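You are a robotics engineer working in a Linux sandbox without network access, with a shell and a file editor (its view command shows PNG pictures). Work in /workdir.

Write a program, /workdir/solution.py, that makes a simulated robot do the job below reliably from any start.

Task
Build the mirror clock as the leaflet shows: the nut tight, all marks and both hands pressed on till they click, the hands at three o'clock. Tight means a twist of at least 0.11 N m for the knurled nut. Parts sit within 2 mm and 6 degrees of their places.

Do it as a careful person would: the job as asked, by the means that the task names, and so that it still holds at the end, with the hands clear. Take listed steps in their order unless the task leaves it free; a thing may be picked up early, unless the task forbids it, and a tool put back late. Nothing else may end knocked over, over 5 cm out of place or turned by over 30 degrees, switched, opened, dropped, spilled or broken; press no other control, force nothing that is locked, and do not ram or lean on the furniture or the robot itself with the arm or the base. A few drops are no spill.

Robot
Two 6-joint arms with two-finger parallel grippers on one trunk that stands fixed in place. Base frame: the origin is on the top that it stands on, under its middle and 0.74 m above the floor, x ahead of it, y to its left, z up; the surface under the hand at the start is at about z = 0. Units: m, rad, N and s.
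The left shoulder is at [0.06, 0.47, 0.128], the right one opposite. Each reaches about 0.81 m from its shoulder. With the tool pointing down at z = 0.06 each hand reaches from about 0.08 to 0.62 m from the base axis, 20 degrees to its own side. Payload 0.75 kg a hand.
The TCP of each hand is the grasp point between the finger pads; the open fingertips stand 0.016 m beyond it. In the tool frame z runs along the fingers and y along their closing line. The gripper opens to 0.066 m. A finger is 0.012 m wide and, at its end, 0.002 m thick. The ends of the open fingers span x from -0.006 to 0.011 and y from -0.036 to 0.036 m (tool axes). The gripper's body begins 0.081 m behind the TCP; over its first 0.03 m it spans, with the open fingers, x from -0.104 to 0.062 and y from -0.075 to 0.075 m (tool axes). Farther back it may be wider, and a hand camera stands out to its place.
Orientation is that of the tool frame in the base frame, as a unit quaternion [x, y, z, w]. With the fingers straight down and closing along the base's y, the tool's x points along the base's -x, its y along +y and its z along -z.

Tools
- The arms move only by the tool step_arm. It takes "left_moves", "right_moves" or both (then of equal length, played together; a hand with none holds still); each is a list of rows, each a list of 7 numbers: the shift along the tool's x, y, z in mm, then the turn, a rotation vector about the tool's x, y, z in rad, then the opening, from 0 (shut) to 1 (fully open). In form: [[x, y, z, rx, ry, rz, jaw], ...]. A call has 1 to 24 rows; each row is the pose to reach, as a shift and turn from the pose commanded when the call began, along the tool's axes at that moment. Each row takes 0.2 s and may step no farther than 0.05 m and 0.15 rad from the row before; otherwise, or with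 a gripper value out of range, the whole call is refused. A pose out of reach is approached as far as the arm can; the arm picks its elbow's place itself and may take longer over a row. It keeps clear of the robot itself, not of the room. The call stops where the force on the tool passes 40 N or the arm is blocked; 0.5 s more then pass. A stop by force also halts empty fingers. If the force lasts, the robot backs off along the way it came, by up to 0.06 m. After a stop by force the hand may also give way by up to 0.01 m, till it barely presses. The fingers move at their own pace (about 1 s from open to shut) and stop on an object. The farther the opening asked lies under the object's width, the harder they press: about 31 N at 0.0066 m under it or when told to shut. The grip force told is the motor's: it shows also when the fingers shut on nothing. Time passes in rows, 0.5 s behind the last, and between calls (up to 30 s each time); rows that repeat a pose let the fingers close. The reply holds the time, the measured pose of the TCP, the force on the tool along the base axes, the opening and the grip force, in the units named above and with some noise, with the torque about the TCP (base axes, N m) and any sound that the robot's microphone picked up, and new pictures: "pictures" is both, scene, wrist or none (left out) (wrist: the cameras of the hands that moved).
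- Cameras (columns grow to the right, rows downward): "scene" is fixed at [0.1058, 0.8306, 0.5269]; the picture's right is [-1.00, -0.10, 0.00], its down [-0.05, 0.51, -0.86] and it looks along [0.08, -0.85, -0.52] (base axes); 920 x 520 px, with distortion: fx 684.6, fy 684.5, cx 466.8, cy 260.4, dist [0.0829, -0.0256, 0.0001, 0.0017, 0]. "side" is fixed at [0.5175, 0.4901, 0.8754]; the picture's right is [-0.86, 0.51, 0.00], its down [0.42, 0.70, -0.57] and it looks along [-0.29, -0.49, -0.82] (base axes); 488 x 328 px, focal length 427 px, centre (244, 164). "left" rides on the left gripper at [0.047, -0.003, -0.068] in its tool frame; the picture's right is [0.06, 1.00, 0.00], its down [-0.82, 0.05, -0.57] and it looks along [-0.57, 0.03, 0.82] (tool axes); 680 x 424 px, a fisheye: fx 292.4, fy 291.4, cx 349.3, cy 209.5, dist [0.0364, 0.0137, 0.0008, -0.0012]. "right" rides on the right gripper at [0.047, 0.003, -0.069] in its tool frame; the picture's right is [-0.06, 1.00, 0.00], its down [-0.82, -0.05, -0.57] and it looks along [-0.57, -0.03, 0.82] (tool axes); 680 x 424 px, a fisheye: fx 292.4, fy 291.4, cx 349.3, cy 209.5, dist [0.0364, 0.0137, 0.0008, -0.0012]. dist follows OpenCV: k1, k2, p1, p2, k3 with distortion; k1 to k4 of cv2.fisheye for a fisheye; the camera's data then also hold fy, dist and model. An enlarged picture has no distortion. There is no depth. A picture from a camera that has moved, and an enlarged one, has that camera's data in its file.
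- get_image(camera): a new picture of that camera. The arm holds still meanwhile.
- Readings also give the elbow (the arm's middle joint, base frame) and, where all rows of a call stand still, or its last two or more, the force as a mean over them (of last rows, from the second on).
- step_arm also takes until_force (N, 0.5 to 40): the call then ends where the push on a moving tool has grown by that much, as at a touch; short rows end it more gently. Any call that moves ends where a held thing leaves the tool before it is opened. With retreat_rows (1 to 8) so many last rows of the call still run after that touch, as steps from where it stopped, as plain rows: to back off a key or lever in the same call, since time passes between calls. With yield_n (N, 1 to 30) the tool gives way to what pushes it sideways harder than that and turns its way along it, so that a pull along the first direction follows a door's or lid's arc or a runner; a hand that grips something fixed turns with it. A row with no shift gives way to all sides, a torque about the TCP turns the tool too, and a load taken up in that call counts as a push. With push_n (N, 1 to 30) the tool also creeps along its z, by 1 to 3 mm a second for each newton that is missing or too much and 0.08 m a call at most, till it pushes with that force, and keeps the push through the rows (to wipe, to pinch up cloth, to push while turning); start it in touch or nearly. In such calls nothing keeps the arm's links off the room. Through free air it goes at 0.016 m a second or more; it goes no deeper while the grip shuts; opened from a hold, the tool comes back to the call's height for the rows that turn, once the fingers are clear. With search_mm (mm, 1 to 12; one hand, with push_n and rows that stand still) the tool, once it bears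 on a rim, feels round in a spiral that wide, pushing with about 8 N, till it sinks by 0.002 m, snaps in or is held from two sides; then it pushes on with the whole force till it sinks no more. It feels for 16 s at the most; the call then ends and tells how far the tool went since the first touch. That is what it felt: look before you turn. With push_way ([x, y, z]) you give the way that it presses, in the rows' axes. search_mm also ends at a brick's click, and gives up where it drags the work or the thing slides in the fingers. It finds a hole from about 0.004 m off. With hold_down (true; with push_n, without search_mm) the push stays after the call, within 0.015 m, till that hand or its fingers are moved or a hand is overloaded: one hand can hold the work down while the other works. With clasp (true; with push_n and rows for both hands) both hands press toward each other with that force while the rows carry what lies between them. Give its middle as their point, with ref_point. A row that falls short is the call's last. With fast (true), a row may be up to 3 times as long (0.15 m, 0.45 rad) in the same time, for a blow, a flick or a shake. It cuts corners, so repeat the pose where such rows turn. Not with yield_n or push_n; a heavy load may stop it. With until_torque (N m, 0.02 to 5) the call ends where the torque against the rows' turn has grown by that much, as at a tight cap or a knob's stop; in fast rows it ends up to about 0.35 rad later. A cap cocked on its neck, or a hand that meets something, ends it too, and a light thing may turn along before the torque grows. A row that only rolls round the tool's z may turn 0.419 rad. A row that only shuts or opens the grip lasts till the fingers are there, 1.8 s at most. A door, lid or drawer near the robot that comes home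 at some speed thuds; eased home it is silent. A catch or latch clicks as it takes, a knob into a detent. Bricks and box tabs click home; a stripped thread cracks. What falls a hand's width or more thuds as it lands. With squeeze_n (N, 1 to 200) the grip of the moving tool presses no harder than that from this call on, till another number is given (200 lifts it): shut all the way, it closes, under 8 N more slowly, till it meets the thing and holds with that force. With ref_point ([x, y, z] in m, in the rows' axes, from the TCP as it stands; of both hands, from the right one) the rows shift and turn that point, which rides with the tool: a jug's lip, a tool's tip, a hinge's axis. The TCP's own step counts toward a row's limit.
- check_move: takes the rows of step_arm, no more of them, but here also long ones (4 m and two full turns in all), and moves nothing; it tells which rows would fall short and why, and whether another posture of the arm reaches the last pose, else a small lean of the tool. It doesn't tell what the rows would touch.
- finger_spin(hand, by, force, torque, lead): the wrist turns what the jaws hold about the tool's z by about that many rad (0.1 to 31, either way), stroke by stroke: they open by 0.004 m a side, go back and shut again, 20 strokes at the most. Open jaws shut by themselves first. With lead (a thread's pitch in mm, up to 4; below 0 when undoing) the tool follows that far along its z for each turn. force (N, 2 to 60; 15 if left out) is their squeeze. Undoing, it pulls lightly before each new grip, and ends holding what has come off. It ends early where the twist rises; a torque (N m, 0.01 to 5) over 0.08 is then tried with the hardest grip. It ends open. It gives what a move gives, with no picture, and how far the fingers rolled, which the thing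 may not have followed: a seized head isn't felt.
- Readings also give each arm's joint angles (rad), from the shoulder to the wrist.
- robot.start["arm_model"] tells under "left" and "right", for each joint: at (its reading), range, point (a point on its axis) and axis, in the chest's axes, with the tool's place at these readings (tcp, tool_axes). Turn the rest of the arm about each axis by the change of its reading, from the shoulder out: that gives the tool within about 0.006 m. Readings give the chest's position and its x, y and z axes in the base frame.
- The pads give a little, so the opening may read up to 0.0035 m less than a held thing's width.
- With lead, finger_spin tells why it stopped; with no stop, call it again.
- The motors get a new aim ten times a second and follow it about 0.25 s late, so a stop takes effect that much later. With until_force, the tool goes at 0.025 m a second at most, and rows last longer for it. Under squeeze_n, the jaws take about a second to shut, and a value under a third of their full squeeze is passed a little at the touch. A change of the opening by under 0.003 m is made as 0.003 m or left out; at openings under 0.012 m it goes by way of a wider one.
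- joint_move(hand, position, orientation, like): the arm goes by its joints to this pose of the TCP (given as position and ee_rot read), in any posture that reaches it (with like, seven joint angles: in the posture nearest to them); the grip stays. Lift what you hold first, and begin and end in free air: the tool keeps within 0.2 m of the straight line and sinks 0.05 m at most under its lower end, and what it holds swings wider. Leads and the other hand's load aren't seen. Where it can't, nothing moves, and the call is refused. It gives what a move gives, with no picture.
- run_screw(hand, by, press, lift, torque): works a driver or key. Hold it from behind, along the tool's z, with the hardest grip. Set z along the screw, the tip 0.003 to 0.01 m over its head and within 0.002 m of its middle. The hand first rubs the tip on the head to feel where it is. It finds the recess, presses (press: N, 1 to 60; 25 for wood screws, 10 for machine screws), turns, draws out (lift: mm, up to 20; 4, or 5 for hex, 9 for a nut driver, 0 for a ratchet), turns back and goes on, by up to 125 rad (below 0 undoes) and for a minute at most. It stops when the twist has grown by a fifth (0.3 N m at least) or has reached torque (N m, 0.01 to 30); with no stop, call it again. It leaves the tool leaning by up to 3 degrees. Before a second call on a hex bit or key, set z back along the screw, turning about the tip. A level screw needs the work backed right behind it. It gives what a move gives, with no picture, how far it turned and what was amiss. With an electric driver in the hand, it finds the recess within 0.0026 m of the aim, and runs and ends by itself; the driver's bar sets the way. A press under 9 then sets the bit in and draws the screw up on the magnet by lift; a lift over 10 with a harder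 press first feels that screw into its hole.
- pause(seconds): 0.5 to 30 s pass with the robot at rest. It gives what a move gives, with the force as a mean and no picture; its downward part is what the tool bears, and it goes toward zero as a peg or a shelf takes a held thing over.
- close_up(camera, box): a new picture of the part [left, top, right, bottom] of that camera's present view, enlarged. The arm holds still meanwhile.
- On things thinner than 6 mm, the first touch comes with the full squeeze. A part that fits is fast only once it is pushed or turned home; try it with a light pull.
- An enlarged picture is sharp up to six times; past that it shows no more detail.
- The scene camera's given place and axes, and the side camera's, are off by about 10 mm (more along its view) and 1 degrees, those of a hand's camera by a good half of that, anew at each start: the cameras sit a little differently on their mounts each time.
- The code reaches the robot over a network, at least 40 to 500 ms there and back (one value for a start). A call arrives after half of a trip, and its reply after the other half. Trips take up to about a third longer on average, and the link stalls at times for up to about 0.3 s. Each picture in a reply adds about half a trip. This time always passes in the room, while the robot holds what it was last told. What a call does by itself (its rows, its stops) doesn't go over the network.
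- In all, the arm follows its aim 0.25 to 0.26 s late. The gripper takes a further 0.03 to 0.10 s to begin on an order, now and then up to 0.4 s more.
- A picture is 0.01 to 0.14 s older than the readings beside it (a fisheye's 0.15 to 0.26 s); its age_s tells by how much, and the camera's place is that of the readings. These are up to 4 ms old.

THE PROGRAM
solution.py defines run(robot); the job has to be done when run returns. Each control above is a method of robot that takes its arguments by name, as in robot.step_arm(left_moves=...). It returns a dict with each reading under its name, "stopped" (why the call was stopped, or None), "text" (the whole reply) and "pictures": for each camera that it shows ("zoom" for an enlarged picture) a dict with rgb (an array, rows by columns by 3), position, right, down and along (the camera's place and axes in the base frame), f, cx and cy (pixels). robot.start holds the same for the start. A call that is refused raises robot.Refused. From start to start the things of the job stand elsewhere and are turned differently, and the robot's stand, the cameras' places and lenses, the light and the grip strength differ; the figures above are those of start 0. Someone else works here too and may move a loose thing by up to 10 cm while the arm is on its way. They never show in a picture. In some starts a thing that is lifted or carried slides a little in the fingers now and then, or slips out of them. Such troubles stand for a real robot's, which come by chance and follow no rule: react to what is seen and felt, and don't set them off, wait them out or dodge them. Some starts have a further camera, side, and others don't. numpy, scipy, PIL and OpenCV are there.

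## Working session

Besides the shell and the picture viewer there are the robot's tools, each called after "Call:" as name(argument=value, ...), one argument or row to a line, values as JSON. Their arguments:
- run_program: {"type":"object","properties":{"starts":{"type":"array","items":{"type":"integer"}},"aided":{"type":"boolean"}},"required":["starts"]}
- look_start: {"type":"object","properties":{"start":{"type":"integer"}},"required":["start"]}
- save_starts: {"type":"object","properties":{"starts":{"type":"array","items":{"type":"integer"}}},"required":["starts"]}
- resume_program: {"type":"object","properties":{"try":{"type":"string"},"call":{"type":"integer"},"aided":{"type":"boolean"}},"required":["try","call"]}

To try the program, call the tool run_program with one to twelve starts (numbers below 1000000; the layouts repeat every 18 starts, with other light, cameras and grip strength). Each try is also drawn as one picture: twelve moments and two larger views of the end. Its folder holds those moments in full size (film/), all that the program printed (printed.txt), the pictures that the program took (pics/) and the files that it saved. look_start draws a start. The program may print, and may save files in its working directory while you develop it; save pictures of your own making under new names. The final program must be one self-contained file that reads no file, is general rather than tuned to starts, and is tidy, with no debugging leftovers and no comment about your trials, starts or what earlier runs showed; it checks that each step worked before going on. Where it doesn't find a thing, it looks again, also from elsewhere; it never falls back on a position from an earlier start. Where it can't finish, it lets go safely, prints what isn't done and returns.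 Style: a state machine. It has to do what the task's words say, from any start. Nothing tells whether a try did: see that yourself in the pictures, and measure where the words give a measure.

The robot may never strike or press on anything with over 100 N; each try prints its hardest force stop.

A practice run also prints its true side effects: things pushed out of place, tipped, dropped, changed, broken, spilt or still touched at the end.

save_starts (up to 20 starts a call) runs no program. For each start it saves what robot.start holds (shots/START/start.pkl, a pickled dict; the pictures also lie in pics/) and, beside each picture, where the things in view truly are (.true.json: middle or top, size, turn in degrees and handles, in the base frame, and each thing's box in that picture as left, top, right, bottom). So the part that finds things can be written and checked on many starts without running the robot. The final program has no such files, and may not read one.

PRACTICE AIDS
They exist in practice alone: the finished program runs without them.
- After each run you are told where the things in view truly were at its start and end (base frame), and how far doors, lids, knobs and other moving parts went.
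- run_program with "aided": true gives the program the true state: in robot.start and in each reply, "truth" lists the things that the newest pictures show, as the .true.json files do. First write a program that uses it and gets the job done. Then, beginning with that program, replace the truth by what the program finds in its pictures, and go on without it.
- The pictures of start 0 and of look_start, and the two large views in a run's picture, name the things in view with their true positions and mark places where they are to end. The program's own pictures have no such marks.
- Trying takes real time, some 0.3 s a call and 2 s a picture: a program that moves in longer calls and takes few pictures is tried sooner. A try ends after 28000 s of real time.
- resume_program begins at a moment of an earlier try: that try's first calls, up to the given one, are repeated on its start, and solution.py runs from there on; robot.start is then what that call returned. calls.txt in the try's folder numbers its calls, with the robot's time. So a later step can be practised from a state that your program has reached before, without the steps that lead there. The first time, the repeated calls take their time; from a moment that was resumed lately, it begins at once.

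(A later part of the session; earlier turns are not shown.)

Call:
run_program(
  starts=[12,15],
)

```text
start 12: the program ran to its end; ended at 433 s after 364 calls; force stops 0; side effects: none; picture: runs/012_start12/film.png
truly, at the start (base frame, m): centre rosette middle [0.289, 0.242, 0.013], turned -156.0 degrees; yellow round mark middle [0.197, -0.231, 0.016], turned -20.0 degrees; green round mark middle [0.204, -0.302, 0.016], turned 37.0 degrees; red diamond mark middle [0.22, -0.182, 0.016], turned -39.0 degrees; green round mark middle [0.135, -0.162, 0.016], turned -161.0 degrees; yellow round mark middle [0.127, -0.332, 0.016], turned -167.0 degrees; red diamond mark middle [0.078, -0.273, 0.016], turned -139.0 degrees; yellow round mark middle [0.172, 0.162, 0.016], turned 29.0 degrees; green round mark middle [0.17, 0.22, 0.016], turned 46.0 degrees; red diamond mark middle [0.17, 0.28, 0.016], turned 63.0 degrees; green round mark middle [0.15, 0.329, 0.016], turned 48.0 degrees; yellow round mark middle [0.091, 0.235, 0.016], turned -153.0 degrees; red diamond mark middle [0.104, 0.169, 0.016], turned -18.0 degrees; knurled nut middle [0.245, -0.347, 0.013], turned -174.0 degrees; hour hand middle [0.292, 0.159, 0.013], turned 175.0 degrees; minute hand middle [0.294, -0.207, 0.015], turned 41.0 degrees
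truly, at the end (base frame, m): centre rosette middle [0.289, 0.242, 0.013], turned -156.0 degrees; yellow round mark middle [0.197, -0.231, 0.016], turned -20.0 degrees; green round mark middle [0.204, -0.302, 0.016], turned 37.0 degrees; red diamond mark middle [0.304, -0.012, 0.039], turned 90.0 degrees; green round mark middle [0.135, -0.162, 0.016], turned -161.0 degrees; yellow round mark middle [0.127, -0.332, 0.016], turned -167.0 degrees; red diamond mark middle [0.206, -0.108, 0.039], turned -180.0 degrees; yellow round mark middle [0.172, 0.162, 0.016], turned 29.0 degrees; green round mark middle [0.17, 0.22, 0.016], turned 46.0 degrees; red diamond mark middle [0.208, 0.086, 0.039], turned -1.0 degrees; green round mark middle [0.15, 0.329, 0.016], turned 48.0 degrees; yellow round mark middle [0.091, 0.235, 0.016], turned -153.0 degrees; red diamond mark middle [0.166, -0.037, 0.044], turned -60.0 degrees; knurled nut middle [0.245, -0.347, 0.012], turned -174.0 degrees; hour hand middle [0.292, 0.159, 0.013], turned 175.0 degrees; minute hand middle [0.294, -0.207, 0.014], turned 41.0 degrees
red mark at 9, look: no pose to look from
Not done: red mark at 6, yellow mark at 1, yellow mark at 5, yellow mark at 7, yellow mark at 11, green mark at 2, green mark at 4, green mark at 8, green mark at 10, rosette, nut, hour hand, minute hand
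t433 calls 364 pics 88

start 15: the program ran to its end; ended at 1261 s after 763 calls; force stops 0; side effects: none; picture: runs/012_start15/film.png
truly, at the start (base frame, m): centre rosette middle [0.405, 0.161, 0.013], turned -23.0 degrees; yellow round mark middle [0.21, -0.271, 0.016], turned -169.0 degrees; green round mark middle [0.217, -0.317, 0.016], turned -165.0 degrees; red diamond mark middle [0.27, -0.182, 0.016], turned -39.0 degrees; green round mark middle [0.134, -0.19, 0.016], turned -116.0 degrees; yellow round mark middle [0.168, -0.3, 0.016], turned -5.0 degrees; red diamond mark middle [0.165, -0.24, 0.016], turned 12.0 degrees; yellow round mark middle [0.222, 0.162, 0.016], turned 29.0 degrees; green round mark middle [0.198, 0.208, 0.016], turned 4.0 degrees; red diamond mark middle [0.22, 0.28, 0.016], turned 63.0 degrees; green round mark middle [0.17, 0.317, 0.016], turned -91.0 degrees; yellow round mark middle [0.009, 0.163, 0.008], turned -157.0 degrees; red diamond mark middle [0.165, 0.16, 0.016], turned 114.0 degrees; knurled nut middle [0.275, -0.264, 0.013], turned -49.0 degrees; hour hand middle [0.308, 0.191, 0.013], turned 70.0 degrees; minute hand middle [0.346, -0.235, 0.015], turned -170.0 degrees
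truly, at the end (base frame, m): centre rosette middle [0.255, -0.016, 0.041], turned 54.0 degrees; yellow round mark middle [0.171, -0.065, 0.039], turned -172.0 degrees; green round mark middle [0.304, -0.1, 0.039], turned -166.0 degrees; red diamond mark middle [0.352, -0.016, 0.039], turned -90.0 degrees; green round mark middle [0.207, -0.101, 0.039], turned -117.0 degrees; yellow round mark middle [0.339, -0.065, 0.039], turned -6.0 degrees; red diamond mark middle [0.256, -0.114, 0.039], turned 0.0 degrees; yellow round mark middle [0.171, 0.032, 0.039], turned 25.0 degrees; green round mark middle [0.303, 0.068, 0.039], turned 9.0 degrees; red diamond mark middle [0.158, -0.017, 0.039], turned 91.0 degrees; green round mark middle [0.206, 0.067, 0.039], turned -171.0 degrees; yellow round mark middle [0.339, 0.032, 0.039], turned -122.0 degrees; red diamond mark middle [0.255, 0.08, 0.039], turned -180.0 degrees; knurled nut middle [0.255, -0.017, 0.05], turned -50.0 degrees; hour hand middle [0.255, -0.04, 0.062], turned -90.0 degrees; minute hand middle [0.291, -0.017, 0.073], turned -91.0 degrees
hour hand, look: no pose to look from
hour hand, look: no pose to look from
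minute hand, carry: the part is not seen well in the hand
minute hand, carry: the part is not seen well in the hand
minute hand, carry: the part is not seen well in the hand
The clock is built.
t1260 calls 763 pics 198
```

View /workdir/runs/012_start15/film.png

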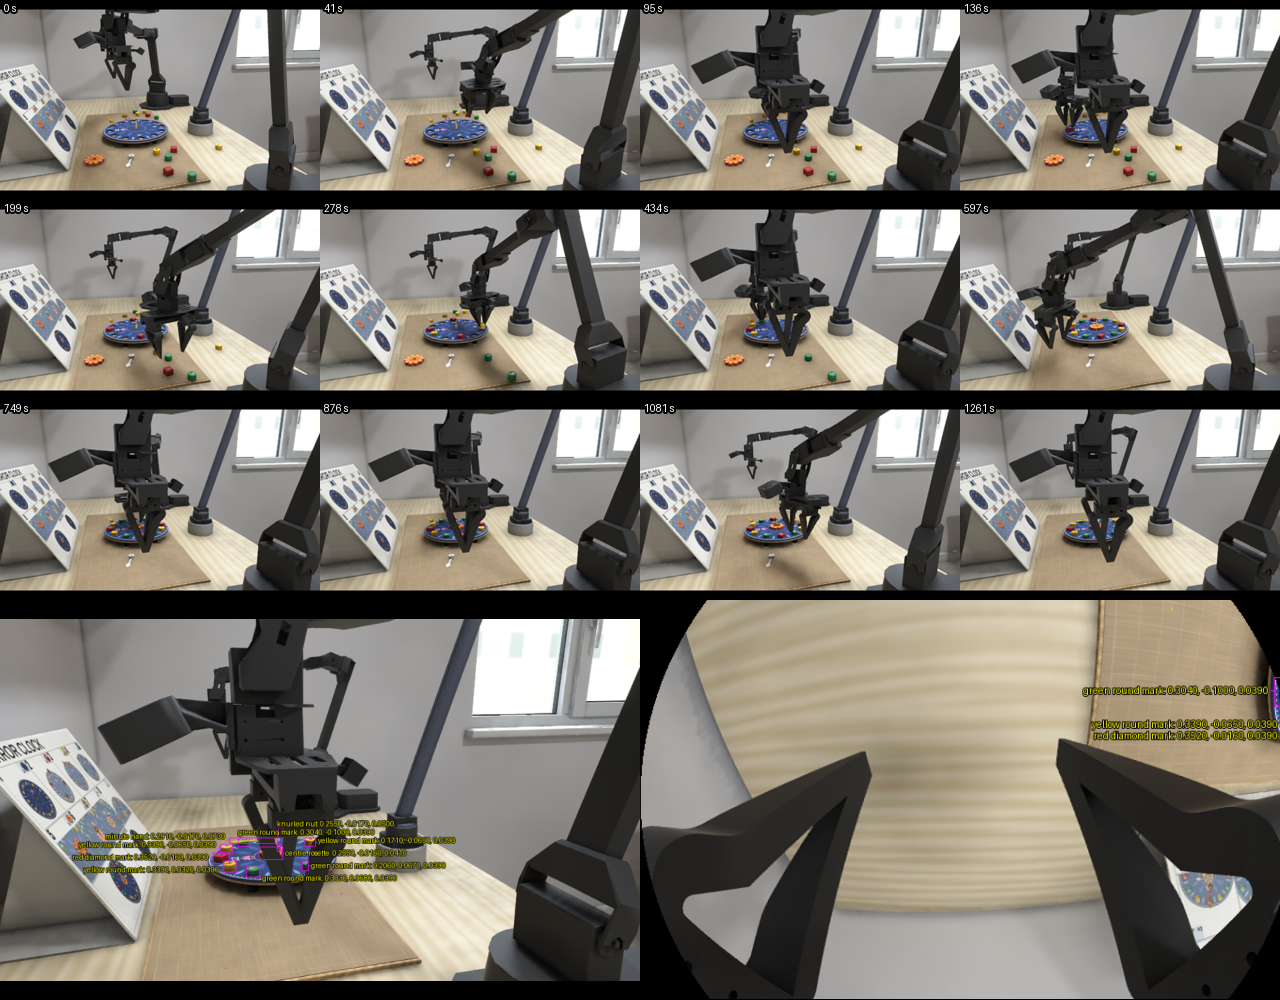

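```bash
cd /workdir && grep -v '^  \[' runs/012_start12/log.txt | grep -v -e '^glance' | cut -c1-170 | sed -n '1,130p'
```

```text
== calibrate l  t0 call0
cal max 3.7 views [5, 5] dial [210.0, -10.4, 36.1] t0.0 y-0.1 [17.8, 11.2, -11.9, -57.8, 7.0, -18.1, -2.3] [2.0, 7.2, -13.6, -22.3, 13.4, 5.8, -7.7]
== survey l  t39 call22
== choose r  t60 call35
== look r red mark at 3 t60 call35 at [76.0, -274.1, 14.0]
recognise red mark s0.89 [78.5, -273.6, 10.1] t0.0 y-4.5
== pick r red mark at 3 t63 call38
grasp [78.5, -273.6, 18.1] t0.0 y85.5 head0.02 w0.02 held [-0.0, 0.0, -8.0] t0.0 y-90.0
   settled off [-1.5, -0.2, -1.1, 22.9, 0.7, 2.0]
   settled off [-0.9, -0.2, -0.9, -2.6, -0.6, 8.4]
== carry r red mark at 3 t70 call43
seating [210.5, -106.8, 37.9] t0.0 y44.9
dial True [210.6, -10.1, 37.0] t0.1 y-0.2
measure red mark s0.92 [210.9, -108.9, 48.5] t1.4 y-45.0 guess-off [0.3, 0.9, -0.9, -3.3, -20.8, -4.5]
held [0.1, -0.3, -7.7] t1.2 y-90.3
seating [210.1, -107.0, 39.7] t1.2 y45.0
== insert r red mark at 3 t73 call46
   settled off [0.4, -0.6, 0.1, 3.0, -20.7, 0.5]
   bear 3 off [-0.9, -1.4, 1.0, 1.3, -5.8, -0.6]
   bear 6 off [-0.8, -1.4, 0.7, -1.1, -0.2, -0.6]
   bear 9 off [-0.8, -1.4, 0.6, -1.9, 1.7, -0.6]
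   bear 12 off [-0.2, -1.5, 0.5, -2.2, -2.9, 3.8]
   bear 0 off [-0.1, 0.1, 0.3, -0.0, -0.0, -0.0]
== press r red mark at 3 t86 call57
   settled off [0.1, 0.8, 0.1, 8.1, -7.5, 0.4]
   bear 4 off [-0.6, -2.6, 0.2, -3.4, -5.7, -3.7]
   bear 9 off [-0.6, -2.3, -0.1, -4.9, -2.0, 5.2]
   bear 14 off [-0.6, -2.2, -0.5, -4.1, -3.9, 5.2]
   bear 18 off [-0.4, -2.2, -1.1, -6.0, -4.7, 7.1]
   bear 0 off [-0.9, -1.7, -0.6, -4.9, -2.0, 3.4]
== check r red mark at 3 t97 call67
== choose r  t97 call67
== look r red mark at 12 t97 call67 at [219.6, -181.9, 14.0]
== choose r red mark at 12 t112 call77
== look r red mark at 12 t112 call77 at [282.6, -233.9, 14.0]
recognise red mark s0.91 [288.6, -240.2, 10.0] t0.2 y8.0
== pick r red mark at 12 t116 call80
grasp [289.4, -240.1, 18.1] t11.5 y8.0 head-0.65 w0.02 held [-2.3, 0.0, -7.8] t11.3 y-0.0
measure red mark s0.89 [288.8, -240.0, 9.7] t0.1 y8.0 guess-off [0.3, 0.2, -0.4, 0.4, 4.5, -0.2]
grasp [288.1, -240.1, 17.7] t11.5 y8.0 head-0.65 w0.02 held [2.4, 0.0, -7.8] t11.4 y-0.0
   settled off [0.2, 0.5, -0.6, 18.9, -17.9, 4.9]
   settled off [0.9, -1.4, 0.7, 0.7, -3.2, -7.2]
== carry r red mark at 12 t126 call88
seating [308.3, -11.1, 39.6] t11.4 y134.8
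dial True [209.7, -12.5, 36.7] t0.2 y-0.3
measure red mark s0.87 [309.6, -14.4, 48.5] t0.5 y134.2 guess-off [-0.4, 0.1, -0.0, 9.8, -5.9, -2.7]
held [2.1, 0.1, -7.2] t11.7 y-0.1
seating [307.1, -13.5, 39.1] t11.8 y134.8
== insert r red mark at 12 t134 call92
   settled off [-0.3, -0.9, -0.2, 7.6, 21.8, 0.3]
   bear 3 off [-0.6, -0.3, 4.2, 5.0, 9.7, 0.3]
   bear 1 off [-0.2, -0.2, 3.6, 3.5, 6.0, 0.5]
   bear 6 off [-1.1, -0.9, 1.2, -1.3, 5.9, 4.0]
   bear 9 off [-0.2, -0.8, 0.2, 1.5, 6.9, 2.3]
   bear 0 off [-0.1, 0.1, 0.1, -1.6, 0.7, -2.0]
== check r red mark at 12 t149 call103
== choose r  t149 call103
== look l red mark at 9 t155 call105 at [-12.1, 15.5, 14.0]
!! look Trouble('no pose to look from')
== recover l red mark at 9 t155 call105
== choose l red mark at 9 t163 call111
== look l red mark at 9 t163 call111 at [173.6, 282.3, 14.0]
recognise red mark s0.88 [172.3, 280.8, 9.6] t0.3 y18.0
== pick l red mark at 9 t169 call114
grasp [172.3, 280.8, 17.6] t0.3 y-72.0 head-0.22 w0.02 held [0.0, 0.0, -8.0] t0.1 y90.0
   settled off [-0.5, 0.0, -0.2, -15.6, -7.4, -0.4]
   settled off [-0.1, 0.6, -0.4, 1.4, -1.9, 3.4]
== carry l red mark at 9 t177 call120
seating [210.5, 84.7, 39.2] t0.1 y-135.3
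dial True [209.5, -11.5, 36.6] t0.3 y-0.8
measure red mark s0.91 [211.4, 85.3, 50.1] t0.1 y-44.5 guess-off [0.2, -0.4, -0.1, 2.7, 3.9, 2.8]
held [0.7, 0.2, -7.9] t0.2 y90.2
seating [211.3, 86.2, 40.0] t0.1 y-136.0
== insert l red mark at 9 t180 call123
   settled off [-1.0, 0.2, 0.9, -21.2, -7.2, -2.6]
   bear 3 off [-1.5, 1.5, 0.4, -0.2, -0.5, -1.3]
   bear 6 off [-1.5, 1.4, 0.3, 1.6, 0.2, -1.3]
   bear 9 off [-1.3, 0.8, -0.4, 2.3, -1.7, -3.2]
   bear 0 off [-0.0, 0.1, 0.2, -0.0, 0.0, 0.0]
== check l red mark at 9 t189 call131
== choose l  t189 call131
== look l red mark at 6 t189 call131 at [102.7, 164.9, 14.0]
recognise red mark s0.90 [106.1, 169.1, 9.5] t0.3 y26.7
== pick l red mark at 6 t192 call134
grasp [106.1, 169.2, 17.5] t0.0 y-63.3 head0.31 w0.02 held [0.1, -0.0, -8.0] t0.3 y90.0
   settled off [1.2, 0.2, 0.0, -6.0, -4.3, 3.3]
   settled off [-1.4, -0.4, -1.1, -6.2, 4.5, -7.5]
== carry l red mark at 6 t202 call142
seating None
== set_down l red mark at 6 t202 call142
spot [158.5, -38.6, 42.9] t0.0 y-75.0 part [158.9, -39.8, 36.6] t0.3 y15.0
dial True [209.4, -10.1, 37.4] t0.1 y-0.8
measure red mark s0.85 [158.1, -37.9, 52.0] t0.4 y15.0 guess-off [0.3, 0.7, -0.9, 12.1, -4.2, 0.3]
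held [0.6, 0.3, -7.1] t0.4 y90.0
spot [158.4, -37.8, 44.5] t0.0 y-75.0 part [158.8, -38.4, 37.3] t0.4 y15.0
   settled off [-0.8, 1.7, -5.2, -10.2, -3.0, 1.2]
   bear 2.5 off [-0.9, 2.5, -1.3, 6.7, -1.0, -0.8]
   bear 0 off [0.2, 0.1, 0.1, 0.0, -0.0, 0.1]
== choose l red mark at 6 t212 call151
== look r red mark at 6 t219 call153 at [157.9, -35.9, 44.0]
recognise red mark s0.89 [158.4, -37.3, 37.0] t0.1 y15.0
== pick r red mark at 6 t224 call156
grasp [158.4, -37.3, 45.0] t0.1 y105.0 head0.48 w0.02 held [-0.0, 0.0, -8.0] t0.1 y-90.0
measure red mark s0.90 [158.4, -37.8, 37.3] t0.2 y15.1 guess-off [-0.1, -0.6, 0.3, 1.1, 1.1, 2.2]
grasp [158.5, -37.8, 45.3] t0.2 y105.1 head0.49 w0.02 held [0.0, -0.0, -8.0] t0.0 y-90.0
   settled off [0.3, -0.6, -0.4, 8.1, 0.0, 2.7]
   settled off [-0.2, -1.4, -0.6, -0.7, 1.9, 0.4]
== carry r red mark at 6 t232 call164
seating None
== set_down r red mark at 6 t232 call164
spot [179.6, -60.5, 44.1] t0.0 y75.0 part [179.8, -59.9, 37.3] t0.0 y-15.0
dial True [210.0, -11.7, 36.5] t0.1 y-0.9
measure red mark s0.92 [178.8, -58.9, 46.1] t0.6 y-15.0 guess-off [0.1, 0.6, -0.9, -1.0, -8.1, -5.6]
held [1.2, -0.1, -7.8] t0.5 y-90.3
spot [169.4, -35.3, 44.4] t0.0 y75.0 part [169.9, -34.1, 36.6] t0.5 y-15.3
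   settled off [0.9, 0.6, 0.9, 22.2, 0.5, -0.9]
   bear 2.5 off [-0.4, -4.5, -0.0, -14.0, 7.9, 0.4]
   bear 2.5 off [-0.3, -4.0, -0.5, -12.7, 6.3, -1.2]
   bear 0 off [-0.2, -0.0, -0.0, 0.0, -0.0, -0.0]
== choose r red mark at 6 t243 call174
== look r red mark at 6 t243 call174 at [169.6, -38.1, 44.1]
recognise red mark s0.89 [169.2, -38.2, 37.1] t0.1 y75.0
== pick r red mark at 6 t245 call177
grasp [169.2, -38.3, 45.1] t0.0 y75.0 head-0.01 w0.02 held [0.0, 0.0, -8.0] t0.1 y-0.0
   settled off [0.1, 0.0, 0.5, 13.4, -1.1, 0.5]
   settled off [-1.3, -0.9, -0.5, -8.5, 4.7, -0.8]
== carry r red mark at 6 t252 call183
seating None
== set_down r red mark at 6 t252 call183
spot [169.6, -34.9, 44.4] t0.0 y75.0 part [169.8, -34.1, 36.5] t0.1 y75.0
```

```bash
cd /workdir && ls -la . src && wc -l src/*.py && cat bx.sh
```

```text
.:
total 336
drwxr-xr-x  9 agent agent  4096 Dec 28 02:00 .
drwxr-xr-x 22 root  root   4096 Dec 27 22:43 ..
drwxr-xr-x  2 agent agent  4096 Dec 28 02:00 __pycache__
-rw-r--r--  1 agent agent  6359 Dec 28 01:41 bundle.py
-rwxr-xr-x  1 agent agent   166 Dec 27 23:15 bx.sh
-rw-r--r--  1 agent agent  6248 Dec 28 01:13 dev.py
-rw-r--r--  1 agent agent  2612 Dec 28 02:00 devjob.py
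-rw-r--r--  1 agent agent  2143 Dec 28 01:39 devrobot.py
-rw-r--r--  1 agent agent  1663 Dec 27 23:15 e1.py
-rw-r--r--  1 agent agent  1356 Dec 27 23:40 e2.py
-rw-r--r--  1 agent agent  2098 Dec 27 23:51 e3.py
-rw-r--r--  1 agent agent  2857 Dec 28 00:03 e4.py
-rw-r--r--  1 agent agent  6245 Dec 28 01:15 e5.py
-rw-r--r--  1 agent agent  1542 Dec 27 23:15 exp_arm.py
-rw-r--r--  1 agent agent  1157 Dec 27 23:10 exp_base.py
-rw-r--r--  1 agent agent   755 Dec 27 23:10 mont.py
drwxr-xr-x  2 agent agent  4096 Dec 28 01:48 my
-rw-r--r--  1 agent agent    10 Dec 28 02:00 o_all.py
-rw-r--r--  1 agent agent    34 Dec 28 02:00 o_centre.py
-rw-r--r--  1 agent agent    30 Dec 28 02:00 o_marks.py
drwxr-xr-x  2 agent agent  4096 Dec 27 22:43 pics
drwxr-xr-x 27 agent agent  4096 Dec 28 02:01 runs
drwxr-xr-x 20 agent agent  4096 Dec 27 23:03 shots
-rw-r--r--  1 agent agent 94245 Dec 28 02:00 solution.py
drwxr-xr-x  2 agent agent  4096 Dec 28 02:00 src
drwxr-xr-x  3 agent agent  4096 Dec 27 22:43 start0
-rw-r--r--  1 agent agent   822 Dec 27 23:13 t1.py
-rw-r--r--  1 agent agent  1305 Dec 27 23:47 t10.py
-rw-r--r--  1 agent agent  1242 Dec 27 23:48 t11.py
-rw-r--r--  1 agent agent  1086 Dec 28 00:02 t12.py
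-rw-r--r--  1 agent agent   424 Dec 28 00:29 t13.py
-rw-r--r--  1 agent agent   845 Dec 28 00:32 t14.py
-rw-r--r--  1 agent agent   898 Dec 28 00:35 t15.py
-rw-r--r--  1 agent agent  1131 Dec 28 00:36 t16.py
-rw-r--r--  1 agent agent   346 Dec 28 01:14 t17.py
-rw-r--r--  1 agent agent  1592 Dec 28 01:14 t18.py
-rw-r--r--  1 agent agent  1022 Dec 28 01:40 t19.py
-rw-r--r--  1 agent agent   772 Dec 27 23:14 t2.py
-rw-r--r--  1 agent agent   748 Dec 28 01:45 t20.py
-rw-r--r--  1 agent agent   646 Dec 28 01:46 t21.py
-rw-r--r--  1 agent agent  2164 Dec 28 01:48 t22.py
-rw-r--r--  1 agent agent   468 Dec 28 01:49 t23.py
-rw-r--r--  1 agent agent  1263 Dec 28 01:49 t24.py
-rw-r--r--  1 agent agent  1227 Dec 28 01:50 t25.py
-rw-r--r--  1 agent agent  1069 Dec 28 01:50 t26.py
-rw-r--r--  1 agent agent  1099 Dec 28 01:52 t27.py
-rw-r--r--  1 agent agent  1219 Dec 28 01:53 t28.py
-rw-r--r--  1 agent agent   928 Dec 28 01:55 t29.py
-rw-r--r--  1 agent agent  1445 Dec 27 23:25 t3.py
-rw-r--r--  1 agent agent   685 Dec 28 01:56 t30.py
-rw-r--r--  1 agent agent  2583 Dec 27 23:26 t4.py
-rw-r--r--  1 agent agent   685 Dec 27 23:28 t5.py
-rw-r--r--  1 agent agent  3174 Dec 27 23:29 t6.py
-rw-r--r--  1 agent agent  1428 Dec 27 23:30 t7.py
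-rw-r--r--  1 agent agent  1648 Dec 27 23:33 t8.py
-rw-r--r--  1 agent agent  1725 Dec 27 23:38 t9.py
-rw-r--r--  1 agent agent  2221 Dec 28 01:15 xbase.py

src:
total 112
drwxr-xr-x 2 agent agent  4096 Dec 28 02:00 .
drwxr-xr-x 9 agent agent  4096 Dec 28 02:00 ..
-rw-r--r-- 1 agent agent  6400 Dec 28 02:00 a_geometry.py
-rw-r--r-- 1 agent agent  8833 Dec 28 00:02 b_dial.py
-rw-r--r-- 1 agent agent  3803 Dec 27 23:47 c_chain.py
-rw-r--r-- 1 agent agent  5297 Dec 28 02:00 d_calibration.py
-rw-r--r-- 1 agent agent 10862 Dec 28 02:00 e_arm.py
-rw-r--r-- 1 agent agent 17204 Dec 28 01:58 f_parts.py
-rw-r--r-- 1 agent agent 10682 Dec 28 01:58 g_plan.py
-rw-r--r-- 1 agent agent 26399 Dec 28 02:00 h_job.py
  195 src/a_geometry.py
  180 src/b_dial.py
   82 src/c_chain.py
  102 src/d_calibration.py
  213 src/e_arm.py
  301 src/f_parts.py
  202 src/g_plan.py
  561 src/h_job.py
 1836 total
#!/bin/bash
# experiment build: library + dev wrapper + given files
cd /workdir; cat src/[a-y]_*.py devrobot.py "$@" > solution.py; python3 -m py_compile solution.py
```

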